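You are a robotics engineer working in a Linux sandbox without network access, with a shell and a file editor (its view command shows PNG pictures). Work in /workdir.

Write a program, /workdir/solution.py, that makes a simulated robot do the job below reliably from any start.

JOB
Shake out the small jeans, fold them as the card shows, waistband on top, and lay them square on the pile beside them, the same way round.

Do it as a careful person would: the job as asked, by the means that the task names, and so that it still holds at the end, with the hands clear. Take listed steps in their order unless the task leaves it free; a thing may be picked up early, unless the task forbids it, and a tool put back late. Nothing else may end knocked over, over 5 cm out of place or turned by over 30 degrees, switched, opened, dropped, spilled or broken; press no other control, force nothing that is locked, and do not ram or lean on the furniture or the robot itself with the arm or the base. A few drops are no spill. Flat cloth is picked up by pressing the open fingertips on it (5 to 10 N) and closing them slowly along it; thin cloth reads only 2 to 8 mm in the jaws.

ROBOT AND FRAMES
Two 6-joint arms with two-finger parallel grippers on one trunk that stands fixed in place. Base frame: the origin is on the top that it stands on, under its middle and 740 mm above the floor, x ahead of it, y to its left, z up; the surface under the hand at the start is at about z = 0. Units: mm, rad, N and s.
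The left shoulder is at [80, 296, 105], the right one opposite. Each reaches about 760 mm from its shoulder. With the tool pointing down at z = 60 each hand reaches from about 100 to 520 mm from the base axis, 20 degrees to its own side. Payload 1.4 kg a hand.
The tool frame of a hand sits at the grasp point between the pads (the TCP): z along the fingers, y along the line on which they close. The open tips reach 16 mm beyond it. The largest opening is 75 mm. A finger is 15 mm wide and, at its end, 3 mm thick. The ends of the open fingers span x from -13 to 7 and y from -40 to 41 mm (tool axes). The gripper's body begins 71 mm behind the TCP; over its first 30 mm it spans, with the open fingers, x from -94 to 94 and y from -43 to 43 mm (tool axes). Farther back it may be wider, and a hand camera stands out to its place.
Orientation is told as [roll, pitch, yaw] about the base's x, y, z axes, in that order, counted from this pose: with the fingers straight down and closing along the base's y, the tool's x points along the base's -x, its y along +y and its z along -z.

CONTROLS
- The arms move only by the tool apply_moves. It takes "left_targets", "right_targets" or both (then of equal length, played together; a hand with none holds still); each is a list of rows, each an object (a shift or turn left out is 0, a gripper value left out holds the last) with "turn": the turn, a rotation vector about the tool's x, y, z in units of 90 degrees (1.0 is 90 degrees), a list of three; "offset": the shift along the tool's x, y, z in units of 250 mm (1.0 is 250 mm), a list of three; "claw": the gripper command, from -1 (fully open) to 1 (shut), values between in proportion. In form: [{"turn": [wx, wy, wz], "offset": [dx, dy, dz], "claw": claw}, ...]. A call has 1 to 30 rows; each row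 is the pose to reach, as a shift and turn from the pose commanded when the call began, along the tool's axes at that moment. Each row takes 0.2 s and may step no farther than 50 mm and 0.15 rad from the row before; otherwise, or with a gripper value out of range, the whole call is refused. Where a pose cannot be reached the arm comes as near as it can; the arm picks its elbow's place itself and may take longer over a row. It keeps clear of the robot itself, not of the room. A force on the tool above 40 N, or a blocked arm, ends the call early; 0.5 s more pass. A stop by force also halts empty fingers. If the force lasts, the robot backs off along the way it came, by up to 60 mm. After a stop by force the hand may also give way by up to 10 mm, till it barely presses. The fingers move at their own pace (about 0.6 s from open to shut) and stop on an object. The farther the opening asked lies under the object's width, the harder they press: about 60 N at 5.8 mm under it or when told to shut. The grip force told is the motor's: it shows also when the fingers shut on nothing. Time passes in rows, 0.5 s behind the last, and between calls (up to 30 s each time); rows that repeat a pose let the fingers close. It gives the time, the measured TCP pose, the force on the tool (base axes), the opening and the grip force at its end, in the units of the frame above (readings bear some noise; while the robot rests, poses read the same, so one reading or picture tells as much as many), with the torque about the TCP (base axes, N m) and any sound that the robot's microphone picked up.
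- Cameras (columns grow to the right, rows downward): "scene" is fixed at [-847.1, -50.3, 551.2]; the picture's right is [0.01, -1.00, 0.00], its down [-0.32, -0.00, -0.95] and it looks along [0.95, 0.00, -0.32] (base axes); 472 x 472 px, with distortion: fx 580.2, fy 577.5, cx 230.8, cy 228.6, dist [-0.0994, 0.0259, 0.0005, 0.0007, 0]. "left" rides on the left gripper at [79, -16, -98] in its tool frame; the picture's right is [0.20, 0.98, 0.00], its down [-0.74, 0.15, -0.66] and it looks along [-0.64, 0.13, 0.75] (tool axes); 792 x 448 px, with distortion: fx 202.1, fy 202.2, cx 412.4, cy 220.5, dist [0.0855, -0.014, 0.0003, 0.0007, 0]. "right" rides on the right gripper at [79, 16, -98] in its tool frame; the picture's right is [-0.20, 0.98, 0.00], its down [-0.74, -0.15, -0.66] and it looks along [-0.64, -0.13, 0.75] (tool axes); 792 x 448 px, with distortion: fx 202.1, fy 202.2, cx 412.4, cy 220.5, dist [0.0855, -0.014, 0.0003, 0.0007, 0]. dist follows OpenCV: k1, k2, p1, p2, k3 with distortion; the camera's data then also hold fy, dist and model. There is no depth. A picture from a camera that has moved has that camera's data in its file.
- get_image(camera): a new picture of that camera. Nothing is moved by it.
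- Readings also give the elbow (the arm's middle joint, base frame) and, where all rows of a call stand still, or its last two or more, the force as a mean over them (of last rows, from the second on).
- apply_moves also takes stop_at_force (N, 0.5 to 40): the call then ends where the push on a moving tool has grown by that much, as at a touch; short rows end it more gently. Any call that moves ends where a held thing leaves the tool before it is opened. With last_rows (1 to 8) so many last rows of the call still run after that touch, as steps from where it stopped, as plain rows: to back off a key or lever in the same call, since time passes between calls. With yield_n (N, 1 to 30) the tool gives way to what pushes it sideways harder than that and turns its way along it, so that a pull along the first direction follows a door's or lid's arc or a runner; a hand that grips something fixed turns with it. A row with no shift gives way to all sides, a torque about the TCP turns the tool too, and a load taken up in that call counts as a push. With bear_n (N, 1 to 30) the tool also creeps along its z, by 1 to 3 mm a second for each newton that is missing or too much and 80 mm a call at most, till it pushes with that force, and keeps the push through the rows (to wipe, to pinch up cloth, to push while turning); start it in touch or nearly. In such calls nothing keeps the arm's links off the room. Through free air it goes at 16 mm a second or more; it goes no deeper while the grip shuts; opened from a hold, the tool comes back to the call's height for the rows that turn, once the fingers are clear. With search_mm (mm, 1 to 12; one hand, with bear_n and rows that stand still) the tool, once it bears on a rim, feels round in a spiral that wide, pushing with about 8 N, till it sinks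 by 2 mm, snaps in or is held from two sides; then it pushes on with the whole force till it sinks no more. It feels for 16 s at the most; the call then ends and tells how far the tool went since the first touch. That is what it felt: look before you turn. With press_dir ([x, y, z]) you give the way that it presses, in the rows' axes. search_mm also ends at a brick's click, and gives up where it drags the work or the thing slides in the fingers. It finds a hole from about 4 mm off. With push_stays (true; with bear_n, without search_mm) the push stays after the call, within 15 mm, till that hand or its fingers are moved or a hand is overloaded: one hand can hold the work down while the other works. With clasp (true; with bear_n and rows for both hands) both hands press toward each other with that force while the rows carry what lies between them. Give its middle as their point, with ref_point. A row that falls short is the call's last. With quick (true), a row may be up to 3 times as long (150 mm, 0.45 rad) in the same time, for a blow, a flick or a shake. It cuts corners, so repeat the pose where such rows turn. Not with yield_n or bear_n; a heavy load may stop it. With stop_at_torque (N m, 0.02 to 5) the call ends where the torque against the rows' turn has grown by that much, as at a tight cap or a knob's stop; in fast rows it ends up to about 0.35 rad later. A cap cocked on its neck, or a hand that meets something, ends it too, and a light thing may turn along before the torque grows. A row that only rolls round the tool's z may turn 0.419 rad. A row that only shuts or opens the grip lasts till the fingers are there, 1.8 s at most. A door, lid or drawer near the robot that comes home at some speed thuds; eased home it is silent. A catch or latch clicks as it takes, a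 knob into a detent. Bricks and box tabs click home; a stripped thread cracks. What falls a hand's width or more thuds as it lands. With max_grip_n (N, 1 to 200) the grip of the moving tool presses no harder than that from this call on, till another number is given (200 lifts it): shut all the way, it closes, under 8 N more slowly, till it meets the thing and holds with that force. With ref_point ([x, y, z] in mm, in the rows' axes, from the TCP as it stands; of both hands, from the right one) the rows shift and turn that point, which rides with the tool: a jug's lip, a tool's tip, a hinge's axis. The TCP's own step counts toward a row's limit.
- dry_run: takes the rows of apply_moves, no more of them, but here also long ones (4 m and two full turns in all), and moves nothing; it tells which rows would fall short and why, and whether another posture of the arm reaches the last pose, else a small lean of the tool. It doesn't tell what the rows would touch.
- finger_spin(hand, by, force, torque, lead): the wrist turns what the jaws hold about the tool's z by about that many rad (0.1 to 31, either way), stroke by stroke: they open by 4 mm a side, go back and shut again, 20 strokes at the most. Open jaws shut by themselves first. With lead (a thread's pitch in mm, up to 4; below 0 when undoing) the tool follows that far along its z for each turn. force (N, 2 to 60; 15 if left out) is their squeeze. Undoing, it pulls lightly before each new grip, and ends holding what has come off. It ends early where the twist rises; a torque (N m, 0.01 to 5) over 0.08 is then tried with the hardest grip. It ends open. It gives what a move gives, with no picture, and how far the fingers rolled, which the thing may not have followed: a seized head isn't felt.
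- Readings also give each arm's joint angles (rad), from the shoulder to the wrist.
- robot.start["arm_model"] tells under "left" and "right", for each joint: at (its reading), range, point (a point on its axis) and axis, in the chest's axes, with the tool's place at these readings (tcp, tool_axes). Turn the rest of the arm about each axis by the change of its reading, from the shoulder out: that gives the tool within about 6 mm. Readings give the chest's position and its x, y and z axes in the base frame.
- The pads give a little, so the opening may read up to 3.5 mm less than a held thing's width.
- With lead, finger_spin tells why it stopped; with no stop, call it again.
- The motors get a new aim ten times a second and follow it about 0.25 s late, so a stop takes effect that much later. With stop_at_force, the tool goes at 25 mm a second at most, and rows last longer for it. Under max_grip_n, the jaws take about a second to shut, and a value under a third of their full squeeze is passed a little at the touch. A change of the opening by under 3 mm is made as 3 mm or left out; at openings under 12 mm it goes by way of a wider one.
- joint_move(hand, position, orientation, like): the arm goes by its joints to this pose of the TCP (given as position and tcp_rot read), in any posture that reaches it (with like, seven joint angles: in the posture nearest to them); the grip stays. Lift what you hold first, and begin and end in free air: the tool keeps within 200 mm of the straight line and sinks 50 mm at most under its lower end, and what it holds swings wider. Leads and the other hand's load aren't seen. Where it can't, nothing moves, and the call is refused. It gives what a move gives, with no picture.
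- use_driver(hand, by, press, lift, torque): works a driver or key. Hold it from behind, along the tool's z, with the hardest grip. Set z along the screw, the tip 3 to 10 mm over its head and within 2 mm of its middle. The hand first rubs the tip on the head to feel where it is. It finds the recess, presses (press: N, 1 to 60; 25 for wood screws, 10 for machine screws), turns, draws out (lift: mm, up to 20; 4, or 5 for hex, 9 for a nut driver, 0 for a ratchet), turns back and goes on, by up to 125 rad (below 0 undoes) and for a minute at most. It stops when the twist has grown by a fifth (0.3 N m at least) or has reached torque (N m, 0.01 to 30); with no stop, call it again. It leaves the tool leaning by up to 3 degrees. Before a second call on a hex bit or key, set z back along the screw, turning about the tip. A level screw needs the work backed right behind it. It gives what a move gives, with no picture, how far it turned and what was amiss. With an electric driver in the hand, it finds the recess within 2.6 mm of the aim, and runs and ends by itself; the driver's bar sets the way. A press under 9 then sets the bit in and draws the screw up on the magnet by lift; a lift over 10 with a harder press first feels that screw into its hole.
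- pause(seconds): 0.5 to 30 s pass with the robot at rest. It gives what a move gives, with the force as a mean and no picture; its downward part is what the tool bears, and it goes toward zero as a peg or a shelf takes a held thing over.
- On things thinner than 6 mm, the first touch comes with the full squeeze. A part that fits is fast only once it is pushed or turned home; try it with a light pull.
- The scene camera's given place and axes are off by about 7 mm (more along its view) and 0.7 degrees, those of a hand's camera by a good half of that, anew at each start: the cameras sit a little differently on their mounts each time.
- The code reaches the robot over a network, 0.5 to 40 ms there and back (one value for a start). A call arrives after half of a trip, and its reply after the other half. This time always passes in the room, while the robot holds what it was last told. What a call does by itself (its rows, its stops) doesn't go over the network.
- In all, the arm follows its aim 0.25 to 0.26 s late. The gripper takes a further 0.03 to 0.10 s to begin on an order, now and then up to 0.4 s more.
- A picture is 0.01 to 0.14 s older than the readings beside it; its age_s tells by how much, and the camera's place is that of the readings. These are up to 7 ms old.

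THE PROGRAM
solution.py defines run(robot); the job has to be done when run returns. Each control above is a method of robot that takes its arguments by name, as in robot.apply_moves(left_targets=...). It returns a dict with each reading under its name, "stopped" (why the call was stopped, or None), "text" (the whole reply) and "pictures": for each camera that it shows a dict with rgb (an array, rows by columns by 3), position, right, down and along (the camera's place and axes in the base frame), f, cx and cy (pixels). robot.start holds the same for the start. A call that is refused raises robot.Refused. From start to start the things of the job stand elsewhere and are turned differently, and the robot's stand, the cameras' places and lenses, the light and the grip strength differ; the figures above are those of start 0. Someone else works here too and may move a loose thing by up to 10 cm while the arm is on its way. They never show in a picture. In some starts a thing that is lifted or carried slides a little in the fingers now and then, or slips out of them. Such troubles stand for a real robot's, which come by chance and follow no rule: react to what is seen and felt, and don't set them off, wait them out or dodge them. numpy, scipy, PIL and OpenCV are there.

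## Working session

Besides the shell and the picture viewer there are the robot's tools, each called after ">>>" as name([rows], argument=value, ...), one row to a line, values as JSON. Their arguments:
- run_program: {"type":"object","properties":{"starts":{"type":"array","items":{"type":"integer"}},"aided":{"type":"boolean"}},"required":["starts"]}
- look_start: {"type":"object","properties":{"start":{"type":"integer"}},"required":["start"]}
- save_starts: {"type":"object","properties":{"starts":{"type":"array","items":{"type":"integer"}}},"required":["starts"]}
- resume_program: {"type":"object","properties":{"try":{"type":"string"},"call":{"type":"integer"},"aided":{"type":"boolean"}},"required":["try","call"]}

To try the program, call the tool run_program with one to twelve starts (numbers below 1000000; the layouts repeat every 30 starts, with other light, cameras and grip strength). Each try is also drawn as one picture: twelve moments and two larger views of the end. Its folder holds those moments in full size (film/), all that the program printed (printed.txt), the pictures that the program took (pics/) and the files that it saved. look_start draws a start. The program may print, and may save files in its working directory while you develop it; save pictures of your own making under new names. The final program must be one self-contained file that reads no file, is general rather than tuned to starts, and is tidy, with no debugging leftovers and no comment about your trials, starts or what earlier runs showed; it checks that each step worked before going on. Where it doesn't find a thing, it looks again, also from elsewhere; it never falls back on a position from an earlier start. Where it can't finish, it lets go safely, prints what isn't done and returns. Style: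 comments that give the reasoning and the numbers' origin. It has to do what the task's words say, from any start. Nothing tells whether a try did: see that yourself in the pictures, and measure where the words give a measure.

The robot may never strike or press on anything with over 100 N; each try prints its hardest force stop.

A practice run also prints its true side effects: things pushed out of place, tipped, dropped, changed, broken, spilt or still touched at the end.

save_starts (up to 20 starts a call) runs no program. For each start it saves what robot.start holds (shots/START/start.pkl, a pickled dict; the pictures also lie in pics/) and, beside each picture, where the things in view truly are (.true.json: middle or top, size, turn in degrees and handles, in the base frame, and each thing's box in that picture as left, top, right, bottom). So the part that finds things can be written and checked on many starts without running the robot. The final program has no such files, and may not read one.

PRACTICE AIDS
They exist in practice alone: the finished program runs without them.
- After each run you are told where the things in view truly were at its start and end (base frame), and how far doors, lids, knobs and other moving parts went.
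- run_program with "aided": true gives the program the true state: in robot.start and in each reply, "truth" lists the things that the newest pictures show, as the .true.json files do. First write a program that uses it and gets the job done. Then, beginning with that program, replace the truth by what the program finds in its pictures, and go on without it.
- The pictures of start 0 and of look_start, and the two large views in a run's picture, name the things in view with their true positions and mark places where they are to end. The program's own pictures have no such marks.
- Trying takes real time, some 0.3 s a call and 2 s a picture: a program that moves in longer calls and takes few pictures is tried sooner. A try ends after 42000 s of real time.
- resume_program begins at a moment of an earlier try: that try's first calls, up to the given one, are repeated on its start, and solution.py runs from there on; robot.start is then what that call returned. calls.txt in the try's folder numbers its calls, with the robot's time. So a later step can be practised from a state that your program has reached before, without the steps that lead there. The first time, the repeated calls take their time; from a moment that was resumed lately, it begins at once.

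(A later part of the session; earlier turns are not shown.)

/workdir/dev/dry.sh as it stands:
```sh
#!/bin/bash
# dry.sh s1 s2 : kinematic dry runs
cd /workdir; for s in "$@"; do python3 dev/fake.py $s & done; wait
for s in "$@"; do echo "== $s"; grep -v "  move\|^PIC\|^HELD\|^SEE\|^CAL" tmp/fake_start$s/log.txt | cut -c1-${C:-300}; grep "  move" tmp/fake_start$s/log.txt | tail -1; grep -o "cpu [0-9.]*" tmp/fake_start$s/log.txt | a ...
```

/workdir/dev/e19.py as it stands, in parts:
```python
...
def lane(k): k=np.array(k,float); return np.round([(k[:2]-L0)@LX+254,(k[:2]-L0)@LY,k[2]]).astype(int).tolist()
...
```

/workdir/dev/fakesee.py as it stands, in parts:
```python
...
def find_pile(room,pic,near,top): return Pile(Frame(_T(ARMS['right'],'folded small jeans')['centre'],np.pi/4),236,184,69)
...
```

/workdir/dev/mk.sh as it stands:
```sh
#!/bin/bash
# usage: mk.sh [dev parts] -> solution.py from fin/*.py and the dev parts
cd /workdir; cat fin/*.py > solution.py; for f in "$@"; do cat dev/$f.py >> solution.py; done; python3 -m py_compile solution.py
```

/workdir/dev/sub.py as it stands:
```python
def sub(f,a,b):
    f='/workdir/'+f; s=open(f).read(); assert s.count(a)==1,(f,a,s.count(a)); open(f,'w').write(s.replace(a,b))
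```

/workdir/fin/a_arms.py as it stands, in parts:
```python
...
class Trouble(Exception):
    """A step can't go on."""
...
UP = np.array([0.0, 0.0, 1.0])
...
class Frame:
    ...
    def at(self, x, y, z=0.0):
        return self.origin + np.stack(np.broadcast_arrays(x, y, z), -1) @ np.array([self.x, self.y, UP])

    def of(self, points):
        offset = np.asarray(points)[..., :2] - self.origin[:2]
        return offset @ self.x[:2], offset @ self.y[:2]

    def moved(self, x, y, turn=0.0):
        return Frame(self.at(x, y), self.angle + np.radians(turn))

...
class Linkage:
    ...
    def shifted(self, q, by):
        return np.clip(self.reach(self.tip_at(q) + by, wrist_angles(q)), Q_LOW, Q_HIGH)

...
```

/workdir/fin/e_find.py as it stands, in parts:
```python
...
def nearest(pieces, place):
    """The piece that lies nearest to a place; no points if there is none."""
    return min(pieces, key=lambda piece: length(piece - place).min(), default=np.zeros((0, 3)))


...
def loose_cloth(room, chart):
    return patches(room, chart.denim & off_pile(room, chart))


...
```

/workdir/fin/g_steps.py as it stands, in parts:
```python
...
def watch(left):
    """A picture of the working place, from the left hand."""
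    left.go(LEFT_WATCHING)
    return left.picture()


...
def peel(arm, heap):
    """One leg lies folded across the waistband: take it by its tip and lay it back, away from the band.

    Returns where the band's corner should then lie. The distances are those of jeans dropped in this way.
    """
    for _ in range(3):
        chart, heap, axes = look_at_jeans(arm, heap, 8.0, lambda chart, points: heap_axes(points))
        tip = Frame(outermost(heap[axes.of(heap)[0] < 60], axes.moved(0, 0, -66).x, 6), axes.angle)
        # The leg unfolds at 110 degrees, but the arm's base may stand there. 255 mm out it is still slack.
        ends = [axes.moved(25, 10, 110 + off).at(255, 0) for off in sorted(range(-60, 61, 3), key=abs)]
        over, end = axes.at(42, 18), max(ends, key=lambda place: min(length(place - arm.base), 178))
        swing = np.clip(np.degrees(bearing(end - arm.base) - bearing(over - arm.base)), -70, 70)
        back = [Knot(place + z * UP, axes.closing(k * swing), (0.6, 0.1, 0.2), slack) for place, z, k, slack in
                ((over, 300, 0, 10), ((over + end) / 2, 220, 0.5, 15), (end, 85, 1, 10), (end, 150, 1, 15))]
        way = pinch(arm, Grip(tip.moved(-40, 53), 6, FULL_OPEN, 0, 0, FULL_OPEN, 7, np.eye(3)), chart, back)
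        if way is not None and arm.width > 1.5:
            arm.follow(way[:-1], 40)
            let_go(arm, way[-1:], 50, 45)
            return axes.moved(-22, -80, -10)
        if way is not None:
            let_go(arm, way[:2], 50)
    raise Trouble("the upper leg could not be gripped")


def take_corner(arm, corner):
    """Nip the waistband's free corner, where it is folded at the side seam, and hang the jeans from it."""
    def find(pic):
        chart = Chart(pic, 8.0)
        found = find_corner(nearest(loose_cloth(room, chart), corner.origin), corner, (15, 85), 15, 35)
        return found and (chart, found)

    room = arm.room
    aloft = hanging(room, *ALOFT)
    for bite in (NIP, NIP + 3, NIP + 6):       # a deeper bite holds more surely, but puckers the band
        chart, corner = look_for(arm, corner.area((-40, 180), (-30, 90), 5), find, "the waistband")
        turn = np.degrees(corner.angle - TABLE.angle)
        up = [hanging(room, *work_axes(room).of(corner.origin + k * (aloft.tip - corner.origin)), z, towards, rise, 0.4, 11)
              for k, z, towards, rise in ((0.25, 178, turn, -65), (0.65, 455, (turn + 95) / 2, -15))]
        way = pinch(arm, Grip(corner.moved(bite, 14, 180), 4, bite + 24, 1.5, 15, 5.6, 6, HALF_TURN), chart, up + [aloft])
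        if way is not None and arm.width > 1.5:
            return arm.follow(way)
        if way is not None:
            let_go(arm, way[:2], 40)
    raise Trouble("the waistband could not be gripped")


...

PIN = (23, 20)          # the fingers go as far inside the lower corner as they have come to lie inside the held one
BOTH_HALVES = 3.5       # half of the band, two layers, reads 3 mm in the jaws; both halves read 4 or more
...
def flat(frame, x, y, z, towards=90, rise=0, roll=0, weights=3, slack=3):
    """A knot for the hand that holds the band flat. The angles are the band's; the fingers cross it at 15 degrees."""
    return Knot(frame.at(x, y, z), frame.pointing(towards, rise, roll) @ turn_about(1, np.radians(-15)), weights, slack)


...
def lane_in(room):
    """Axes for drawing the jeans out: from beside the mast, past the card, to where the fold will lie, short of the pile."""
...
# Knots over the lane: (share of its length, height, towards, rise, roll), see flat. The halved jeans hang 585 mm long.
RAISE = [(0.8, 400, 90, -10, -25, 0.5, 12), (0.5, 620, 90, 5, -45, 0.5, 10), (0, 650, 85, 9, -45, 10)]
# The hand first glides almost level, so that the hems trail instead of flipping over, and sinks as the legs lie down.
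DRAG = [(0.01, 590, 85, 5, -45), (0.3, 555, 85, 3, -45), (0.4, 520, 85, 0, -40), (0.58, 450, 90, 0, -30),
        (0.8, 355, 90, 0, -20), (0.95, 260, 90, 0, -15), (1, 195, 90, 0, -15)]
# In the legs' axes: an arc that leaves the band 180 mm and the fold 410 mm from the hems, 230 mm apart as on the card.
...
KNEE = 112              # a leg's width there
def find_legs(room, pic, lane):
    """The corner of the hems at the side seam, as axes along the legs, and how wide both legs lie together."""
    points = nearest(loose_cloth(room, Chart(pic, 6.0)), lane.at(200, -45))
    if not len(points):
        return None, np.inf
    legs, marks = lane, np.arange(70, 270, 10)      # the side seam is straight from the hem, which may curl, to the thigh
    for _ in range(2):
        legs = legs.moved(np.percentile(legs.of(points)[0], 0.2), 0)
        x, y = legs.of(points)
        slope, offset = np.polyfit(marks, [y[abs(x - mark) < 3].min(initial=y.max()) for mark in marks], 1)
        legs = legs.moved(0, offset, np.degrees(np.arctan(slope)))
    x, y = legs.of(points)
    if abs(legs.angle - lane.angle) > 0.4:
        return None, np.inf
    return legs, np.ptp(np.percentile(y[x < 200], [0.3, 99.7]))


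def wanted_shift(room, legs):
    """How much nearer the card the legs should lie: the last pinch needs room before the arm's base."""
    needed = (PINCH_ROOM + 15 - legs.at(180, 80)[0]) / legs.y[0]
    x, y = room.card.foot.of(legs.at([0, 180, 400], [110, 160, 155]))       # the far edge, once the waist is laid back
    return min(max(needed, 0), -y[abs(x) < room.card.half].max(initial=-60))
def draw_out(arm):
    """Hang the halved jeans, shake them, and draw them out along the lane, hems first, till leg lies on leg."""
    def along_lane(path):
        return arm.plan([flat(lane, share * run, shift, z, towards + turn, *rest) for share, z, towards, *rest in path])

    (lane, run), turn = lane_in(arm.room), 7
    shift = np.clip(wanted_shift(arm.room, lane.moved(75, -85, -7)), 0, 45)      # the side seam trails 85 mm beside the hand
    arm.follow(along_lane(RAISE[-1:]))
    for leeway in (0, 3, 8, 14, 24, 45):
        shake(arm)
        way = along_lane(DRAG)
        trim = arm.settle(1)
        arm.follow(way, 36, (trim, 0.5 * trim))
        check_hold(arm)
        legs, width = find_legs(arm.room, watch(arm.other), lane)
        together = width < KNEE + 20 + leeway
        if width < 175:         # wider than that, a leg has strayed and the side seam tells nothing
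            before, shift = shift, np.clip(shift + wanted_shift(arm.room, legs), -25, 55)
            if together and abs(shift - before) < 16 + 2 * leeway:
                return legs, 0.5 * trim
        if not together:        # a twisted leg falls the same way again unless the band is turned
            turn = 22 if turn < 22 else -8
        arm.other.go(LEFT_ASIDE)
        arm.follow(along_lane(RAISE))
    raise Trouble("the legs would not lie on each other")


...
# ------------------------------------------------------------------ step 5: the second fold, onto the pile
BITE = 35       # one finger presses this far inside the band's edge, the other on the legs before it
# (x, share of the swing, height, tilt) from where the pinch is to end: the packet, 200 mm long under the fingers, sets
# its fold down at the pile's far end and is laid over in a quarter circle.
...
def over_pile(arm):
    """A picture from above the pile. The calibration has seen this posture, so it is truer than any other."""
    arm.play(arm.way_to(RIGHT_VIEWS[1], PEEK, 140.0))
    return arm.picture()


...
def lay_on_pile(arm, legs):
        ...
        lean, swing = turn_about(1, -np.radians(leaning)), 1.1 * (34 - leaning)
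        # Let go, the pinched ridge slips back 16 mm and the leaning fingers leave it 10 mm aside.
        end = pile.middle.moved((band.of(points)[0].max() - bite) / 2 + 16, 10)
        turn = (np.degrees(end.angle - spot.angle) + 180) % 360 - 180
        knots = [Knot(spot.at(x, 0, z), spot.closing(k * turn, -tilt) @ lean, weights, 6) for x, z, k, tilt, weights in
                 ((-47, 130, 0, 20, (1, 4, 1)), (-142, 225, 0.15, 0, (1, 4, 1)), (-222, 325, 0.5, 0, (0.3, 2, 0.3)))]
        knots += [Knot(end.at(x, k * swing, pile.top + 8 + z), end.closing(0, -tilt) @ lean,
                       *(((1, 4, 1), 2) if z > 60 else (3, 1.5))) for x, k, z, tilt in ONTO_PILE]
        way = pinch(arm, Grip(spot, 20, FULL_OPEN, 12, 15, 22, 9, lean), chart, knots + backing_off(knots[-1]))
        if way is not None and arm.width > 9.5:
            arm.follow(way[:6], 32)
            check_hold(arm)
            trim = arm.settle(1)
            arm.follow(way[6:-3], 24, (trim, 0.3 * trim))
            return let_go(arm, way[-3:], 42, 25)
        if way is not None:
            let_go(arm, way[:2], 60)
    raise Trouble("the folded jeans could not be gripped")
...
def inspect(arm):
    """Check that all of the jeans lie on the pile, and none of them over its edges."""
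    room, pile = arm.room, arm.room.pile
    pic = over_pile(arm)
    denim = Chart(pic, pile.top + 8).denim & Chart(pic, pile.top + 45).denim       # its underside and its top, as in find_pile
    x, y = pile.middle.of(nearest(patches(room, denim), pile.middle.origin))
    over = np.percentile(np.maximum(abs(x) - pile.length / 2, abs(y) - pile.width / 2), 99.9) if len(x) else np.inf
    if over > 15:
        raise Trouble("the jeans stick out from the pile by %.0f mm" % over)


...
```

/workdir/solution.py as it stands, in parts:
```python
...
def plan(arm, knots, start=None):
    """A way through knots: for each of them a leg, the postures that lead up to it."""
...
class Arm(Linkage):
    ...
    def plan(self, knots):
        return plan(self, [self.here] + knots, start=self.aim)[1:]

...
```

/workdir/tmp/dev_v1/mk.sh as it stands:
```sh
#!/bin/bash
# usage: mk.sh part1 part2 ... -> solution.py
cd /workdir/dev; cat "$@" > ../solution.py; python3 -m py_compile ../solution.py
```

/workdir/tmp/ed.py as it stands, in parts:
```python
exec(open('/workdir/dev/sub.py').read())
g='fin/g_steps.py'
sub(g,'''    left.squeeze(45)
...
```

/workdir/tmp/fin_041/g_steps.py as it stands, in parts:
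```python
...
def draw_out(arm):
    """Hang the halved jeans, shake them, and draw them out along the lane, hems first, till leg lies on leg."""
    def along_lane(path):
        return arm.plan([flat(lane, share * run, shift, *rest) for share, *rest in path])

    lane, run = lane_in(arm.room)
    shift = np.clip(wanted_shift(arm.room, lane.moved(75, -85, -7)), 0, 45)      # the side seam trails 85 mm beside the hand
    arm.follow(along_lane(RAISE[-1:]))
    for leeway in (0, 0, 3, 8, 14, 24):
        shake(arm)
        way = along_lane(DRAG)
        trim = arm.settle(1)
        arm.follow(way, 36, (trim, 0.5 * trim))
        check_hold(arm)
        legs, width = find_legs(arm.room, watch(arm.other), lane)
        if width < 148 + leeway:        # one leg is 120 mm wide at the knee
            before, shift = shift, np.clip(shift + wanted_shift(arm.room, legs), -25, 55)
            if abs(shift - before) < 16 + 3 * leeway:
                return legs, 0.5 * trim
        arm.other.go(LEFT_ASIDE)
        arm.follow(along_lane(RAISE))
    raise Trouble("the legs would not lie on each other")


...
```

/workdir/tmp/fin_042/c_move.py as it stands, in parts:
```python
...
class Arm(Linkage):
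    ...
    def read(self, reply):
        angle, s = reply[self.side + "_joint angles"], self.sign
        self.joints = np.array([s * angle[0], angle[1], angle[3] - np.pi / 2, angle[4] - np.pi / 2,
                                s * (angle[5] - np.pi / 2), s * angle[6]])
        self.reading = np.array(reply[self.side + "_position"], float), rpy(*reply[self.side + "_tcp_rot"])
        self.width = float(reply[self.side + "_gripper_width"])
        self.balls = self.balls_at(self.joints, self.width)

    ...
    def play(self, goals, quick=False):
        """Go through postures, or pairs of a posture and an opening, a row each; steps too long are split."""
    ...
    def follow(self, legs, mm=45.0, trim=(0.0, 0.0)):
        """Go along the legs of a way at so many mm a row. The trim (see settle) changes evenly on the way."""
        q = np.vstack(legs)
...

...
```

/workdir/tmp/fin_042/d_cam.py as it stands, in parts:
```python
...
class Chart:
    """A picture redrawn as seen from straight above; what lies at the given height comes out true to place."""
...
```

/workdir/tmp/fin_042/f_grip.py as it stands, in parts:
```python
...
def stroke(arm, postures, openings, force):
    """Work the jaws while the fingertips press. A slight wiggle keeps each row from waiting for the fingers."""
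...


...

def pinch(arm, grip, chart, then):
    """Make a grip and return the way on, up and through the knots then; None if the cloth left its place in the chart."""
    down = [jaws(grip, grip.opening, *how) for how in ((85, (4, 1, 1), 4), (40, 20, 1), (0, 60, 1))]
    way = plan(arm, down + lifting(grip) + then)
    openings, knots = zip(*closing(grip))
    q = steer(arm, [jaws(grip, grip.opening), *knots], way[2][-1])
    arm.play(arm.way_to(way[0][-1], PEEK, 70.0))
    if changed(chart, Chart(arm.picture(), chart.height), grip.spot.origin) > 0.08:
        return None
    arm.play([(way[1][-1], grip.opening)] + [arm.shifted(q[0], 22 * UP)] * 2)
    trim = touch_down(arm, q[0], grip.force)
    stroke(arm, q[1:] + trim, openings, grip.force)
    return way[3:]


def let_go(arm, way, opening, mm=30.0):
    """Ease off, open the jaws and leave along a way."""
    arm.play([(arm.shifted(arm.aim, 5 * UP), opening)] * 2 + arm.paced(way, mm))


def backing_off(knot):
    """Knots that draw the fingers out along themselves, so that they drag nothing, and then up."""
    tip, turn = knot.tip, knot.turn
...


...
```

```bash
cd /workdir; cp -r fin tmp/fin_044; python3 - <<'E'
exec(open('dev/sub.py').read())
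g='fin/g_steps.py'; f='fin/f_grip.py'
sub(f,'''def pinch(arm, grip, chart, then):
    """Make a grip and return the way on, up and through the knots then; None if the cloth left its place in the chart."""
''','''def pinch(arm, grip, chart, then, thickness=1.5):
    """Make a grip and return the way on, up and through the knots then.

    Returns None if the cloth has left its place in the chart, or if the jaws don't get this thickness of it.
    """
''')
sub(f,'''    stroke(arm, q[1:] + trim, openings, grip.force)
    return way[3:]
''','''    stroke(arm, q[1:] + trim, openings, grip.force)
    if arm.width > thickness:
        return way[3:]
    # Back the way the jaws came: opened on the spot, a finger might slide under the cloth and hook it.
    arm.play([(arm.shifted(q[0] + trim, up * UP), 40) for up in (8, 14, 40, 70)])
    return None
''')
sub(g,'''        if way is not None and arm.width > 1.5:
            arm.follow(way[:-1], 40)
            let_go(arm, way[-1:], 50, 45)
            return axes.moved(-22, -80, -10)
        if way is not None:
            let_go(arm, way[:2], 50)
''','''        if way:
            arm.follow(way[:-1], 40)
            let_go(arm, way[-1:], 50, 45)
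            return axes.moved(-22, -80, -10)
''')
sub(g,'''        if way is not None and arm.width > 1.5:
            return arm.follow(way)
        if way is not None:
            let_go(arm, way[:2], 40)
''','''        if way:
            return arm.follow(way)
''')
sub(g,'''chart, knots + backing_off(knots[-1]))
        if way is not None and arm.width > 9.5:''','''chart, knots + backing_off(knots[-1]), ALL_LAYERS)
        if way:''')
sub(g,'''        if way is not None:
            let_go(arm, way[:2], 60)
''','')
sub(g,'''BITE = 35       # one finger presses this far inside the band's edge, the other on the legs before it
''','''BITE = 38           # one finger presses this far inside the band's edge, the other on the legs before it
ALL_LAYERS = 9.5    # the halved band and a ridge of both legs read 10 to 13 mm in the jaws; with a part missing, 9 or less
''')
sub(g,'PIN = (23, 20) ','PIN = (20, 20) ')
sub(g,'''    """The corner of the hems at the side seam, as axes along the legs, and how wide both legs lie together."""
    points = nearest(loose_cloth(room, Chart(pic, 6.0)), lane.at(200, -45))
    if not len(points):
        return None, np.inf
''','''    """Axes along the legs from the hems' corner at the side seam; how wide the legs lie; whether the upper one is twisted."""
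    chart = Chart(pic, 6.0)
    points = nearest(loose_cloth(room, chart), lane.at(200, -45))
    if not len(points):
        return None, np.inf, True
''')
sub(g,'''    x, y = legs.of(points)
    if abs(legs.angle - lane.angle) > 0.4:
        return None, np.inf
    return legs, np.ptp(np.percentile(y[x < 200], [0.3, 99.7]))
''','''    if abs(legs.angle - lane.angle) > 0.4:
        return None, np.inf, True
    x, y = legs.of(points)
    width = np.ptp(np.percentile(y[x < 200], [0.3, 99.7]))
    # A twist lays a crease across the leg. Its shade takes a third of the light or more; the denim's wash, a fifth.
    x, y = legs.of(Chart.POINTS)
    light = ndimage.gaussian_filter(chart.light, 1.0)[(abs(x - 165) < 125) & (abs(y - KNEE / 2) < 30)]
    return legs, width, np.percentile(light, 2) < 0.73 * np.median(light)
''')
sub(g,'''    (lane, run), turn = lane_in(arm.room), 7
''','''    lane, run = lane_in(arm.room)
    turns = [7, 22, 37, -8, 22, 7, 7]       # of the band: unless it is turned, a stray leg falls the same way again
''')
sub(g,'towards + turn, *rest)','towards + turns[0], *rest)')
sub(g,'''    for leeway in (0, 3, 8, 14, 24, 45):
''','''    for leeway in (0, 3, 8, 14, 24, 45):        # the waist is 50 mm wider than the legs and will cover that much
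''')
sub(g,'''        legs, width = find_legs(arm.room, watch(arm.other), lane)
        together = width < KNEE + 20 + leeway
''','''        legs, width, twisted = find_legs(arm.room, watch(arm.other), lane)
        together = width < KNEE + 20 + leeway and (leeway > 40 or not twisted)
''')
sub(g,'''        if not together:        # a twisted leg falls the same way again unless the band is turned
            turn = 22 if turn < 22 else -8
''','''        if not together:
            turns.pop(0)
''')
sub(g,'''    """Check that all of the jeans lie on the pile, and none of them over its edges."""
    room, pile = arm.room, arm.room.pile
    pic = over_pile(arm)
''','''    """Check that the jeans lie square on the pile, the same way round, and nowhere over its edges."""
    room, pile = arm.room, arm.room.pile
    pic = over_pile(arm)
    grown = find_pile(room, pic, pile.middle.origin, pile.top + 30)
    if not grown or grown.middle.x @ pile.middle.x < np.cos(np.radians(10)):       # 10 degrees are 25 mm at a corner
        raise Trouble("the jeans don't lie like the others")
''')
E
grep -n "way_to\|def plan" -A0 fin/b_plan.py; sed -n '/^def plan/,/^def free_way/p' fin/b_plan.py | tail -30; cat dev/fake.py | head -60
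```

```text
134:def plan(arm, knots, start=None):
def plan(arm, knots, start=None):
    """A way through knots: for each of them a leg, the postures that lead up to it."""
    legs = filled(knots)
    q = steer(arm, sum(legs, []), start)
    if arm.room.clearance(arm, q, 12.0).min() < -3:
        raise Trouble("there is no room for the arm")
    return np.split(q, np.cumsum([len(leg) for leg in legs])[:-1])


def free_way(arm, start, goal, floor):
# kinematic stand-in for the robot: checks that the program runs, no cloth
import sys,os,pickle,json,runpy,time,numpy as np
st=int(sys.argv[1]); d=f'/workdir/tmp/fake_start{st}'; os.makedirs(d,exist_ok=True); os.chdir(d)
G={'__name__':'solution'}; src=open('/workdir/solution.py').read().split('# ====')
exec(compile(src[0],'/workdir/solution.py','exec'),G); exec(open('/workdir/dev/fakesee.py').read(),G); exec(compile('\n'*src[0].count('\n')+'#'+src[1],'/workdir/solution.py','exec'),G)
OLD=runpy.run_path('/workdir/dev/base_v1.py')
class Fake:
    class Refused(Exception): pass
    def __init__(s):
        s.start=pickle.load(open(f'/workdir/shots/{st%30}/start.pkl','rb')); T={}
        for c in('scene','left','right'):
            for t in json.load(open(f'/workdir/shots/{st%30}/pics/000_{c}.true.json'))['things']: T[t['name'],t['centre'][2]]=t
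        s.start['truth']=list(T.values()); s.s=dict(s.start)
    def apply_moves(s,quick=False,**k):
        s.s=dict(s.s); txt=''
        for side in('left','right'):
            rows=k.get(side+'_targets')
            if not rows: continue
            p0=np.array(s.s[side+'_position']); R0=G['rpy'](*s.s[side+'_tcp_rot'])
            pp,RR=p0,R0; assert len(rows)<=30
            for i,r in enumerate(rows):
                p=p0+R0@np.array(r['offset'])*250; R=R0@G['rotmat'](np.array(r['turn'])*np.pi/2); q,m=OLD['ik'](side,p,R)
                if m<-0.02: txt+=f' reach {side} {i} {m:.2f}'
                k3=3 if quick else 1
                assert np.linalg.norm(p-pp)<=50*k3 and np.linalg.norm(G['rotvec'](RR.T@R))<=.15*k3,(i,np.linalg.norm(p-pp),np.linalg.norm(G['rotvec'](RR.T@R)))
                pp,RR=p,R
            g=1 if side=='right' else -1
            s.s[side+'_position']=p; s.s[side+'_tcp_rot']=G['Rotation'].from_matrix(R@G['TOOL_DOWN']).as_euler('xyz')
            s.s[side+'_joint angles']=[g*q[0],q[1],0,q[2]+np.pi/2,q[3]+np.pi/2,g*q[4]+np.pi/2,g*q[5]]; s.s[side+'_gripper_width']=max(G['fake_width'](),round(37.5*(1-r['claw'])))
            n=len(rows)
        s.s['t']=round(s.s['t']+n*.2+.5,1); s.s['text']=txt; return s.s
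    def get_image(s,camera): return {'pictures':{camera:s.start['pictures'][camera]},'truth':s.start['truth']}
    def pause(s,seconds): return s.s
G['run'](Fake())
```

```bash
cd /workdir; cat dev/fakesee.py | grep -n "find_legs"; sed -i 's/^\(def find_legs.*\)$/\1/' dev/fakesee.py; python3 - <<'E'
import re
s=open('/workdir/dev/fakesee.py').read(); print(s)
E
```

```text
16:def find_legs(room,pic,lane): STATE['legs']=lane.moved(95,lane.of(ARMS['right'].tip)[1]-105,-5); return STATE['legs'],134.
def _T(arm,name): return [t for t in arm.robot.start['truth'] if t['name']==name][-1]
def calibrate(arm,pics,known=()): return pics
def find_card(pics): c=_T(ARMS['right'],'jeans folding card'); return Card(Frame(c['centre'],np.radians(c['yaw'])).moved(0,-96.5),230.)
def _heap():
    t=_T(ARMS['right'],'small jeans'); a0,b0=np.array([241.,-387]),np.array([279.,-27]); a,b=np.array(t['own_corners'][0][:2]),np.array(t['neck'][:2])
    return Frame(b,bearing(b-a)).at(*Frame(b0,bearing(b0-a0)).of(np.load('/workdir/tmp/heap0.npy')))
def cloth_in(room,pics): return [np.array([_T(ARMS['right'],'folded small jeans')['centre']]),_heap()]
def patches(room,denim):
    if 'legs' in STATE: return [STATE['legs'].at(*np.meshgrid(np.arange(0,420,2),np.arange(0,175,2))).reshape(-1,3)]
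    return [_heap()]
def pile_top(*a): return 69.
def find_pile(room,pic,near,top): return Pile(Frame(_T(ARMS['right'],'folded small jeans')['centre'],np.pi/4),236,184,69)
def changed(*a): return 0.
def find_corner(points,guess,*a): return guess
def free_corner(*a): return work_axes(a[0]).at(508,46)
def find_legs(room,pic,lane): STATE['legs']=lane.moved(95,lane.of(ARMS['right'].tip)[1]-105,-5); return STATE['legs'],134.
def find_band(*a): return STATE['legs'].moved(192,78)
def fake_width(): return 14 if 'legs' in STATE else 7 if 'join' in where() or 'flat' in where() or 'hoist' in where() else 3
def side_seam(room,pic,guess): return Frame(guess.origin,TABLE.angle+np.radians(155))
```

```bash
cd /workdir; sed -i "s/return STATE\['legs'\],134\./return STATE['legs'],144.,False/" dev/fakesee.py; dev/mk.sh tail; C=200 dev/dry.sh 0 8 | grep -i "==\|draw_out\|error\|trace\|not done\|cpu\|File"; dev/mk.sh; python3 -m pyflakes solution.py 2>/dev/null; wc solution.py; awk 'length>130' solution.py
```

```text
Not done: the jeans are not laid square on the pile; the jeans stick out from the pile by 449 mm.
Not done: the jeans are not laid square on the pile; the jeans stick out from the pile by 525 mm.
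== 0
  plan draw_out gap [112] tip [0, 0] turn ['4/1/4', '7/3/8']
  plan draw_out gap [23] tip [0, 0, 0, 0, 0, 0, 0, 0] turn ['2/2/2', '4/1/4', '3/1/3', '3/0/3', '1/2/2', '2/2/2', '5/2/5', '8/3/8']
  plan draw_out gap [25] tip [0, 0, 0, 0] turn ['2/1/2', '2/6/6', '2/8/8', '4/1/5']
  plan draw_out gap [17] tip [0, 0, 0, 0, 0, 0, 0, 0] turn ['2/1/2', '3/3/4', '3/2/3', '3/1/3', '1/2/2', '4/2/4', '7/3/8', '11/11/12']
  plan draw_out gap [23] tip [0, 0, 3, 0] turn ['3/3/2', '3/13/13', '6/5/7', '4/1/4']
  plan draw_out gap [16] tip [1, 0, 0, 0, 0, 0, 0, 0] turn ['3/1/3', '4/3/5', '4/2/4', '3/1/3', '3/2/4', '8/9/11', '10/16/19', '14/22/24']
  plan draw_out gap [24] tip [0, 0, 0, 0] turn ['2/3/4', '7/1/7', '2/7/7', '10/2/11']
  plan draw_out gap [44] tip [0, 0, 0, 0, 0, 0, 0, 0] turn ['2/2/2', '5/1/5', '3/1/2', '3/0/3', '1/2/2', '1/2/2', '3/2/3', '8/1/8']
  move give_up r 7 t 223.8 cpu 0.0 wall 26 tip [464, 22, 311] err [0, 0, 0] F [0, 0, 0] w 14.0 
cpu 25.3
== 8
  plan draw_out gap [111] tip [0, 0] turn ['4/1/4', '5/3/6']
  plan draw_out gap [53] tip [0, 0, 0, 0, 0, 0, 0, 0] turn ['3/2/2', '4/2/5', '3/1/3', '1/2/2', '0/2/2', '3/1/3', '5/2/5', '7/2/8']
  plan draw_out gap [55] tip [0, 0, 0, 0] turn ['2/1/2', '2/10/9', '4/9/9', '3/1/3']
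  plan draw_out gap [51] tip [0, 0, 0, 0, 0, 0, 0, 0] turn ['3/1/3', '4/4/6', '3/2/3', '2/2/3', '2/1/2', '7/5/9', '9/10/14', '12/13/17']
  plan draw_out gap [55] tip [0, 0, 3, 0] turn ['1/1/1', '7/23/24', '12/10/15', '3/1/3']
  plan draw_out gap [55] tip [1, 0, 0, 0, 0, 0, 0, 0] turn ['3/1/3', '5/4/6', '2/2/3', '1/3/3', '6/7/9', '9/18/20', '11/25/27', '14/27/31']
  plan draw_out gap [60] tip [0, 0, 0, 0] turn ['2/2/3', '5/1/5', '1/9/9', '4/0/4']
  plan draw_out gap [67] tip [0, 0, 0, 0, 0, 0, 0, 0] turn ['3/2/3', '2/3/4', '2/1/2', '1/1/1', '1/2/2', '2/2/2', '3/1/3', '6/1/6']
  move give_up r 7 t 225.4 cpu 0.0 wall 27 tip [464, 22, 311] err [0, 0, 0] F [-1, 0, 0] w 14.0 
cpu 26.6
 1424 10383 74232 solution.py
FOLD_BACK = [(480, 92, 145, 90, 0, -20), (415, 102, 150, 90, -5, -35), (335, 118, 135, 90, -10, -57), (262, 130, 105, 90, -10, -82)]
```

```bash
cd /workdir; python3 - <<'E'
exec(open('dev/sub.py').read())
g='fin/g_steps.py'
sub(g,'''        return arm.plan([flat(lane, share * run, shift, z, towards + turns[0], *rest) for share, z, towards, *rest in path])
''','''        return arm.plan([flat(lane, share * run, shift, z, towards + 7 + np.interp(share, (0.4, 1), (turns[0], 0)), *rest)
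                         for share, z, towards, *rest in path])
''')
sub(g,'''turns = [7, 22, 37, -8, 22, 7, 7]       # of the band: unless it is turned, a stray leg falls the same way again''','''turns = [0, 15, 30, -15, 15, 0, 0]      # unless the band is turned at the mast, a stray leg falls the same way again''')
sub(g,'towards + 7 + np','towards + np')
sub(g,'RAISE = [(0.8, 400, 90, -10, -25, 0.5, 12), (0.5, 620, 90, 5, -45, 0.5, 10), (0, 650, 85, 9, -45, 10)]','RAISE = [(0.8, 400, 97, -10, -25, 0.5, 12), (0.5, 620, 97, 5, -45, 0.5, 10), (0, 650, 92, 9, -45, 10)]')
sub(g,'''DRAG = [(0.01, 590, 85, 5, -45), (0.3, 555, 85, 3, -45), (0.4, 520, 85, 0, -40), (0.58, 450, 90, 0, -30),
        (0.8, 355, 90, 0, -20), (0.95, 260, 90, 0, -15), (1, 195, 90, 0, -15)]''','''DRAG = [(0.01, 590, 92, 5, -45), (0.3, 555, 92, 3, -45), (0.4, 520, 92, 0, -40), (0.58, 450, 97, 0, -30),
        (0.8, 355, 97, 0, -20), (0.95, 260, 97, 0, -15), (1, 195, 97, 0, -15)]''')
sub(g,'(335, 118, 135, 90, -10, -57), (262','(335, 118, 135, 90, -10, -57),\n             (262')
E
dev/mk.sh tail; C=200 dev/dry.sh 0 8 | grep -i "==\|draw_out\|error\|trace\|cpu\|File"; dev/mk.sh; wc solution.py; cp solution.py tmp/clean_045.py
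```

```text
== 0
  plan draw_out gap [112] tip [0, 0] turn ['4/1/4', '7/3/8']
  plan draw_out gap [23] tip [0, 0, 0, 0, 0, 0, 0, 0] turn ['2/2/2', '4/1/4', '3/1/3', '3/0/3', '1/2/2', '2/2/2', '5/2/5', '8/3/8']
  plan draw_out gap [27] tip [0, 0, 0, 0] turn ['3/1/2', '4/3/5', '2/9/9', '5/1/5']
  plan draw_out gap [23] tip [0, 0, 0, 0, 0, 0, 0, 0] turn ['2/1/2', '3/3/4', '3/1/3', '2/1/2', '1/2/2', '2/1/2', '4/1/4', '8/3/8']
  plan draw_out gap [25] tip [0, 0, 0, 0] turn ['2/1/2', '4/3/4', '4/9/9', '4/1/4']
  plan draw_out gap [22] tip [0, 0, 0, 0, 0, 0, 0, 0] turn ['2/1/2', '3/3/4', '2/1/2', '1/2/2', '2/1/2', '2/1/2', '3/1/3', '7/4/7']
  plan draw_out gap [28] tip [0, 0, 0, 0] turn ['3/1/3', '4/6/6', '2/7/7', '11/2/11']
  plan draw_out gap [23] tip [0, 0, 0, 0, 0, 0, 0, 0] turn ['2/2/2', '5/1/5', '3/2/3', '4/1/4', '1/2/2', '2/2/3', '5/2/5', '8/3/9']
  move give_up r 7 t 223.8 cpu 0.0 wall 24 tip [464, 22, 311] err [0, 0, 0] F [0, 0, 0] w 14.0 
cpu 23.2
== 8
  plan draw_out gap [111] tip [0, 0] turn ['4/1/4', '5/3/6']
  plan draw_out gap [53] tip [0, 0, 0, 0, 0, 0, 0, 0] turn ['3/2/2', '4/2/5', '3/1/3', '1/2/2', '0/2/2', '3/1/3', '5/2/5', '7/2/8']
  plan draw_out gap [55] tip [0, 0, 0, 0] turn ['2/1/2', '3/2/3', '4/9/9', '3/1/3']
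  plan draw_out gap [52] tip [0, 0, 0, 0, 0, 0, 0, 0] turn ['3/1/3', '3/5/6', '2/1/2', '0/3/3', '1/1/2', '4/1/4', '5/2/5', '7/1/7']
  plan draw_out gap [54] tip [0, 0, 0, 0] turn ['2/1/2', '2/5/5', '7/9/10', '3/1/3']
  plan draw_out gap [52] tip [0, 0, 0, 0, 0, 0, 0, 0] turn ['3/1/3', '4/5/6', '2/2/2', '1/3/3', '3/1/3', '4/1/4', '5/1/5', '7/2/7']
  plan draw_out gap [57] tip [0, 0, 0, 0] turn ['2/1/2', '3/5/5', '2/8/9', '4/1/4']
  plan draw_out gap [54] tip [0, 0, 0, 0, 0, 0, 0, 0] turn ['3/2/3', '2/3/4', '3/2/2', '2/0/2', '1/2/2', '3/2/3', '6/2/6', '8/2/8']
  move give_up r 7 t 225.4 cpu 0.0 wall 25 tip [464, 22, 311] err [0, 0, 0] F [-1, 0, 0] w 14.0 
cpu 24.3
 1426 10388 74308 solution.py
```

>>> run_program(starts=[1020,1051,1082,1113,1144,1175,1206,1237,1268,1299,1330,1361], aided=false)

```text
start 1020: the program ran to its end; ended at 270 s after 125 calls; force stops 0; side effects: none; picture: runs/045_start1020/film.png
truly, at the start (base frame, mm): small jeans middle [211.0, -97.0, 19.0], its own corners (two of the hem, then the upper outer ends) [[241.0, -387.0, 9.0], [308.0, -116.0, 5.0], [297.0, -121.0, 8.0], [198.0, -57.0, 2.0]], the middle of its top edge [279.0, -27.0, 3.0], 39% lying open; folded small jeans middle [459.0, -445.0, 64.0], turned -45.0 degrees; folded small jeans middle [449.0, -448.0, 39.0], turned -44.0 degrees; folded small jeans middle [460.0, -445.0, 13.0], turned -46.0 degrees; jeans folding card middle [509.0, -61.0, 133.0], turned -51.0 degrees
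truly, at the end (base frame, mm): small jeans middle [467.0, -435.0, 94.0], its own corners (two of the hem, then the upper outer ends) [[396.0, -445.0, 79.0], [402.0, -459.0, 79.0], [508.0, -329.0, 113.0], [508.0, -358.0, 96.0]], the middle of its top edge [571.0, -406.0, 97.0], 21% lying open; folded small jeans middle [459.0, -445.0, 64.0], turned -45.0 degrees; folded small jeans middle [449.0, -448.0, 39.0], turned -44.0 degrees; folded small jeans middle [460.0, -445.0, 13.0], turned -46.0 degrees; jeans folding card middle [509.0, -61.0, 133.0], turned -51.0 degrees

start 1051: the program ran to its end; ended at 217 s after 105 calls; force stops 0; side effects: none; picture: runs/045_start1051/film.png
truly, at the start (base frame, mm): small jeans middle [201.0, -115.0, 19.0], its own corners (two of the hem, then the upper outer ends) [[120.0, -395.0, 10.0], [284.0, -168.0, 5.0], [272.0, -169.0, 8.0], [204.0, -72.0, 2.0]], the middle of its top edge [290.0, -75.0, 3.0], 39% lying open; folded small jeans middle [494.0, -481.0, 64.0], turned -45.0 degrees; folded small jeans middle [484.0, -484.0, 39.0], turned -44.0 degrees; folded small jeans middle [495.0, -481.0, 13.0], turned -46.0 degrees; jeans folding card middle [471.0, 2.0, 133.0], turned -46.0 degrees
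truly, at the end (base frame, mm): small jeans middle [497.0, -476.0, 91.0], its own corners (two of the hem, then the upper outer ends) [[443.0, -482.0, 79.0], [435.0, -451.0, 79.0], [554.0, -369.0, 108.0], [529.0, -381.0, 100.0]], the middle of its top edge [630.0, -435.0, 81.0], 23% lying open; folded small jeans middle [494.0, -481.0, 64.0], turned -45.0 degrees; folded small jeans middle [484.0, -484.0, 39.0], turned -44.0 degrees; folded small jeans middle [495.0, -481.0, 13.0], turned -46.0 degrees; jeans folding card middle [471.0, 2.0, 133.0], turned -46.0 degrees

start 1082: the program ran to its end; ended at 232 s after 112 calls; force stops 0; side effects: none; picture: runs/045_start1082/film.png
truly, at the start (base frame, mm): small jeans middle [198.0, -84.0, 19.0], its own corners (two of the hem, then the upper outer ends) [[123.0, -365.0, 10.0], [282.0, -135.0, 5.0], [270.0, -137.0, 8.0], [200.0, -41.0, 2.0]], the middle of its top edge [286.0, -42.0, 3.0], 39% lying open; folded small jeans middle [494.0, -481.0, 64.0], turned -45.0 degrees; folded small jeans middle [484.0, -484.0, 39.0], turned -44.0 degrees; folded small jeans middle [495.0, -481.0, 13.0], turned -46.0 degrees; jeans folding card middle [465.0, 30.0, 133.0], turned -46.0 degrees
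truly, at the end (base frame, mm): small jeans middle [498.0, -477.0, 92.0], its own corners (two of the hem, then the upper outer ends) [[430.0, -477.0, 79.0], [433.0, -484.0, 80.0], [556.0, -375.0, 112.0], [544.0, -389.0, 98.0]], the middle of its top edge [631.0, -453.0, 87.0], 23% lying open; folded small jeans middle [494.0, -481.0, 64.0], turned -45.0 degrees; folded small jeans middle [484.0, -484.0, 39.0], turned -44.0 degrees; folded small jeans middle [495.0, -481.0, 13.0], turned -46.0 degrees; jeans folding card middle [465.0, 30.0, 133.0], turned -46.0 degrees

start 1113: the program ran to its end; ended at 215 s after 103 calls; force stops 0; side effects: none; picture: runs/045_start1113/film.png
truly, at the start (base frame, mm): small jeans middle [235.0, -140.0, 19.0], its own corners (two of the hem, then the upper outer ends) [[274.0, -428.0, 10.0], [332.0, -155.0, 5.0], [322.0, -161.0, 8.0], [221.0, -99.0, 2.0]], the middle of its top edge [300.0, -68.0, 3.0], 39% lying open; folded small jeans middle [494.0, -481.0, 64.0], turned -45.0 degrees; folded small jeans middle [484.0, -484.0, 39.0], turned -44.0 degrees; folded small jeans middle [495.0, -481.0, 13.0], turned -46.0 degrees; jeans folding card middle [386.0, 21.0, 133.0], turned -43.0 degrees
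truly, at the end (base frame, mm): small jeans middle [493.0, -472.0, 92.0], its own corners (two of the hem, then the upper outer ends) [[434.0, -481.0, 79.0], [425.0, -471.0, 80.0], [560.0, -376.0, 108.0], [535.0, -377.0, 105.0]], the middle of its top edge [625.0, -443.0, 80.0], 23% lying open; folded small jeans middle [494.0, -481.0, 64.0], turned -45.0 degrees; folded small jeans middle [484.0, -484.0, 39.0], turned -44.0 degrees; folded small jeans middle [495.0, -481.0, 13.0], turned -46.0 degrees; jeans folding card middle [391.0, 26.0, 133.0], turned -42.0 degrees

start 1144: the program ran to its end; ended at 222 s after 105 calls; force stops 0; side effects: none; picture: runs/045_start1144/film.png
truly, at the start (base frame, mm): small jeans middle [185.0, -111.0, 19.0], its own corners (two of the hem, then the upper outer ends) [[148.0, -400.0, 10.0], [275.0, -151.0, 5.0], [263.0, -154.0, 8.0], [182.0, -68.0, 2.0]], the middle of its top edge [267.0, -58.0, 3.0], 39% lying open; folded small jeans middle [494.0, -481.0, 64.0], turned -45.0 degrees; folded small jeans middle [484.0, -484.0, 39.0], turned -44.0 degrees; folded small jeans middle [495.0, -481.0, 13.0], turned -46.0 degrees; jeans folding card middle [473.0, 5.0, 133.0], turned -41.0 degrees
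truly, at the end (base frame, mm): small jeans middle [502.0, -477.0, 94.0], its own corners (two of the hem, then the upper outer ends) [[442.0, -462.0, 80.0], [448.0, -466.0, 85.0], [557.0, -375.0, 116.0], [535.0, -377.0, 107.0]], the middle of its top edge [632.0, -433.0, 84.0], 23% lying open; folded small jeans middle [494.0, -481.0, 64.0], turned -45.0 degrees; folded small jeans middle [484.0, -484.0, 39.0], turned -44.0 degrees; folded small jeans middle [495.0, -481.0, 13.0], turned -46.0 degrees; jeans folding card middle [473.0, 5.0, 133.0], turned -41.0 degrees

start 1175: the program ran to its end; ended at 234 s after 114 calls; force stops 0; side effects: none; picture: runs/045_start1175/film.png
truly, at the start (base frame, mm): small jeans middle [214.0, -103.0, 19.0], its own corners (two of the hem, then the upper outer ends) [[251.0, -392.0, 10.0], [312.0, -119.0, 5.0], [301.0, -125.0, 8.0], [200.0, -63.0, 2.0]], the middle of its top edge [280.0, -31.0, 3.0], 39% lying open; folded small jeans middle [494.0, -481.0, 64.0], turned -45.0 degrees; folded small jeans middle [484.0, -484.0, 39.0], turned -44.0 degrees; folded small jeans middle [495.0, -481.0, 13.0], turned -46.0 degrees; jeans folding card middle [491.0, -3.0, 133.0], turned -49.0 degrees
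truly, at the end (base frame, mm): small jeans middle [493.0, -481.0, 91.0], its own corners (two of the hem, then the upper outer ends) [[427.0, -491.0, 79.0], [423.0, -477.0, 80.0], [547.0, -387.0, 110.0], [528.0, -383.0, 103.0]], the middle of its top edge [622.0, -451.0, 84.0], 23% lying open; folded small jeans middle [494.0, -481.0, 64.0], turned -45.0 degrees; folded small jeans middle [484.0, -484.0, 39.0], turned -44.0 degrees; folded small jeans middle [495.0, -481.0, 13.0], turned -46.0 degrees; jeans folding card middle [491.0, -3.0, 133.0], turned -49.0 degrees

start 1206: the program ran to its end; ended at 220 s after 112 calls; force stops 0; side effects: none; picture: runs/045_start1206/film.png
truly, at the start (base frame, mm): small jeans middle [215.0, -147.0, 19.0], its own corners (two of the hem, then the upper outer ends) [[260.0, -434.0, 10.0], [313.0, -160.0, 5.0], [302.0, -166.0, 8.0], [200.0, -107.0, 2.0]], the middle of its top edge [279.0, -73.0, 3.0], 39% lying open; folded small jeans middle [494.0, -481.0, 64.0], turned -45.0 degrees; folded small jeans middle [484.0, -484.0, 39.0], turned -44.0 degrees; folded small jeans middle [495.0, -481.0, 13.0], turned -46.0 degrees; jeans folding card middle [449.0, 6.0, 133.0], turned -49.0 degrees
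truly, at the end (base frame, mm): small jeans middle [505.0, -479.0, 92.0], its own corners (two of the hem, then the upper outer ends) [[439.0, -489.0, 78.0], [433.0, -490.0, 81.0], [550.0, -375.0, 112.0], [537.0, -381.0, 103.0]], the middle of its top edge [634.0, -431.0, 89.0], 23% lying open; folded small jeans middle [494.0, -481.0, 64.0], turned -45.0 degrees; folded small jeans middle [484.0, -484.0, 39.0], turned -44.0 degrees; folded small jeans middle [495.0, -481.0, 13.0], turned -46.0 degrees; jeans folding card middle [449.0, 6.0, 133.0], turned -49.0 degrees
Not done: the jeans are not laid square on the pile; the jeans don't lie like the others.

start 1237: the program ran to its end; ended at 209 s after 103 calls; force stops 0; side effects: none; picture: runs/045_start1237/film.png
truly, at the start (base frame, mm): small jeans middle [212.0, -90.0, 19.0], its own corners (two of the hem, then the upper outer ends) [[151.0, -375.0, 10.0], [299.0, -137.0, 5.0], [287.0, -139.0, 8.0], [212.0, -47.0, 2.0]], the middle of its top edge [298.0, -44.0, 3.0], 39% lying open; folded small jeans middle [494.0, -481.0, 64.0], turned -45.0 degrees; jeans folding card middle [551.0, -126.0, 133.0], turned -46.0 degrees; folded small jeans middle [484.0, -484.0, 39.0], turned -44.0 degrees; folded small jeans middle [495.0, -481.0, 13.0], turned -46.0 degrees
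truly, at the end (base frame, mm): small jeans middle [500.0, -472.0, 91.0], its own corners (two of the hem, then the upper outer ends) [[422.0, -484.0, 79.0], [433.0, -479.0, 84.0], [552.0, -371.0, 117.0], [546.0, -367.0, 103.0]], the middle of its top edge [635.0, -439.0, 87.0], 23% lying open; folded small jeans middle [494.0, -481.0, 64.0], turned -45.0 degrees; folded small jeans middle [484.0, -484.0, 39.0], turned -44.0 degrees; folded small jeans middle [495.0, -481.0, 13.0], turned -46.0 degrees

start 1268: the program ran to its end; ended at 213 s after 105 calls; force stops 0; side effects: none; picture: runs/045_start1268/film.png
truly, at the start (base frame, mm): small jeans middle [217.0, -124.0, 19.0], its own corners (two of the hem, then the upper outer ends) [[230.0, -415.0, 10.0], [313.0, -148.0, 5.0], [301.0, -153.0, 8.0], [206.0, -82.0, 2.0]], the middle of its top edge [288.0, -58.0, 3.0], 39% lying open; folded small jeans middle [529.0, -516.0, 64.0], turned -45.0 degrees; folded small jeans middle [520.0, -519.0, 39.0], turned -44.0 degrees; jeans folding card middle [588.0, -82.0, 133.0], turned -44.0 degrees; folded small jeans middle [531.0, -516.0, 13.0], turned -46.0 degrees
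truly, at the end (base frame, mm): small jeans middle [537.0, -512.0, 91.0], its own corners (two of the hem, then the upper outer ends) [[466.0, -533.0, 79.0], [480.0, -512.0, 84.0], [595.0, -406.0, 113.0], [571.0, -405.0, 107.0]], the middle of its top edge [665.0, -466.0, 80.0], 24% lying open; folded small jeans middle [529.0, -516.0, 64.0], turned -45.0 degrees; folded small jeans middle [520.0, -519.0, 39.0], turned -44.0 degrees; folded small jeans middle [531.0, -516.0, 13.0], turned -46.0 degrees

start 1299: the program ran to its end; ended at 234 s after 115 calls; force stops 0; side effects: none; picture: runs/045_start1299/film.png
truly, at the start (base frame, mm): small jeans middle [249.0, -150.0, 19.0], its own corners (two of the hem, then the upper outer ends) [[153.0, -425.0, 10.0], [329.0, -208.0, 5.0], [317.0, -208.0, 8.0], [255.0, -108.0, 2.0]], the middle of its top edge [340.0, -115.0, 3.0], 39% lying open; folded small jeans middle [494.0, -481.0, 64.0], turned -45.0 degrees; folded small jeans middle [484.0, -484.0, 39.0], turned -44.0 degrees; folded small jeans middle [495.0, -481.0, 13.0], turned -46.0 degrees; jeans folding card middle [442.0, 65.0, 133.0], turned -44.0 degrees
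truly, at the end (base frame, mm): small jeans middle [502.0, -478.0, 93.0], its own corners (two of the hem, then the upper outer ends) [[435.0, -492.0, 79.0], [418.0, -488.0, 79.0], [547.0, -373.0, 105.0], [555.0, -385.0, 95.0]], the middle of its top edge [623.0, -450.0, 114.0], 21% lying open; folded small jeans middle [494.0, -481.0, 64.0], turned -45.0 degrees; folded small jeans middle [484.0, -484.0, 39.0], turned -44.0 degrees; folded small jeans middle [495.0, -481.0, 13.0], turned -46.0 degrees; jeans folding card middle [442.0, 65.0, 133.0], turned -44.0 degrees

start 1330: the program ran to its end; ended at 248 s after 117 calls; force stops 0; side effects: none; picture: runs/045_start1330/film.png
truly, at the start (base frame, mm): small jeans middle [197.0, -152.0, 19.0], its own corners (two of the hem, then the upper outer ends) [[236.0, -440.0, 10.0], [295.0, -167.0, 5.0], [284.0, -173.0, 8.0], [183.0, -111.0, 2.0]], the middle of its top edge [263.0, -80.0, 3.0], 39% lying open; folded small jeans middle [494.0, -481.0, 64.0], turned -45.0 degrees; folded small jeans middle [484.0, -484.0, 39.0], turned -44.0 degrees; folded small jeans middle [495.0, -481.0, 13.0], turned -46.0 degrees; jeans folding card middle [477.0, 41.0, 133.0], turned -43.0 degrees
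truly, at the end (base frame, mm): small jeans middle [500.0, -470.0, 96.0], its own corners (two of the hem, then the upper outer ends) [[513.0, -523.0, 81.0], [452.0, -495.0, 80.0], [549.0, -365.0, 118.0], [543.0, -377.0, 100.0]], the middle of its top edge [630.0, -442.0, 94.0], 21% lying open; folded small jeans middle [494.0, -481.0, 64.0], turned -45.0 degrees; folded small jeans middle [484.0, -484.0, 39.0], turned -44.0 degrees; folded small jeans middle [495.0, -481.0, 13.0], turned -46.0 degrees; jeans folding card middle [477.0, 41.0, 133.0], turned -43.0 degrees

start 1361: the program ran to its end; ended at 315 s after 147 calls; force stops 0; side effects: none; picture: runs/045_start1361/film.png
truly, at the start (base frame, mm): small jeans middle [210.0, -84.0, 19.0], its own corners (two of the hem, then the upper outer ends) [[161.0, -371.0, 10.0], [299.0, -128.0, 5.0], [287.0, -130.0, 8.0], [209.0, -41.0, 2.0]], the middle of its top edge [294.0, -35.0, 3.0], 39% lying open; folded small jeans middle [494.0, -481.0, 64.0], turned -45.0 degrees; jeans folding card middle [552.0, -133.0, 133.0], turned -48.0 degrees; folded small jeans middle [484.0, -484.0, 39.0], turned -44.0 degrees; folded small jeans middle [495.0, -481.0, 13.0], turned -46.0 degrees
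truly, at the end (base frame, mm): small jeans middle [465.0, -428.0, 71.0], its own corners (two of the hem, then the upper outer ends) [[467.0, -487.0, 95.0], [296.0, -167.0, 12.0], [570.0, -377.0, 105.0], [551.0, -372.0, 93.0]], the middle of its top edge [633.0, -460.0, 85.0], 39% lying open; folded small jeans middle [494.0, -481.0, 64.0], turned -45.0 degrees; jeans folding card middle [552.0, -133.0, 133.0], turned -48.0 degrees; folded small jeans middle [485.0, -484.0, 39.0], turned -44.0 degrees; folded small jeans middle [496.0, -481.0, 13.0], turned -47.0 degrees
Not done: the jeans are not laid square on the pile; the jeans don't lie like the others.
```

```bash
cd /workdir; ls runs/045_start1361/pics | tr '\n' ' '; cat runs/045_start1361/pics/$(ls runs/045_start1361/pics | grep json | tail -1); tail -32 runs/045_start1361/calls.txt | cut -c1-200
```

```text
000_left.json 000_left.png 000_right.json 000_right.png 000_scene.json 000_scene.png 004_right.json 004_right.png 006_right.json 006_right.png 009_right.json 009_right.png 011_right.json 011_right.png 015_left.json 015_left.png 017_left.json 017_left.png 020_left.json 020_left.png 022_left.json 022_left.png 026_right.json 026_right.png 029_right.json 029_right.png 039_right.json 039_right.png 042_right.json 042_right.png 055_left.json 055_left.png 057_right.json 057_right.png 059_right.json 059_right.png 061_right.json 061_right.png 101_left.json 101_left.png 110_left.json 110_left.png 119_left.json 119_left.png 127_left.json 127_left.png 136_left.json 136_left.png 144_left.json 144_left.png 151_right.json 151_right.png 153_right.json 153_right.png 156_right.json 156_right.png 175_right.json 175_right.png {"position": [457.6, -436.7, 440.6], "right": [0.4991, -0.4769, 0.7235], "down": [-0.7003, -0.7137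, 0.0126], "along": [0.5103, -0.513, -0.6902], "f": 202.1, "cx": 412.4, "cy": 220.5, "fy": 202.2, "dist": [0.0855, -0.014, 0.0003, 0.0007, 0], "model": "radial", "age_s": 0.021}116 246.8 s apply_moves
117 248.8 s apply_moves
118 250.9 s apply_moves
119 255.4 s apply_moves
120 257.6 s apply_moves
121 257.6 s get_image
122 260.4 s apply_moves
123 260.4 s get_image
124 266.7 s apply_moves
125 268.2 s apply_moves
126 268.3 s get_image
127 269.4 s apply_moves
128 270.8 s apply_moves
129 274.0 s apply_moves
130 278.9 s apply_moves
131 279.8 s apply_moves
132 283.2 s apply_moves
133 285.3 s apply_moves
134 288.4 s apply_moves
135 290.9 s apply_moves
136 293.6 s apply_moves
137 296.3 s apply_moves
138 299.5 s apply_moves
139 302.4 s apply_moves
140 304.9 s apply_moves
141 307.7 s apply_moves
142 307.7 s get_image
143 308.8 s apply_moves
144 310.9 s apply_moves
145 311.8 s apply_moves
146 313.3 s apply_moves
147 315.3 s apply_moves
```

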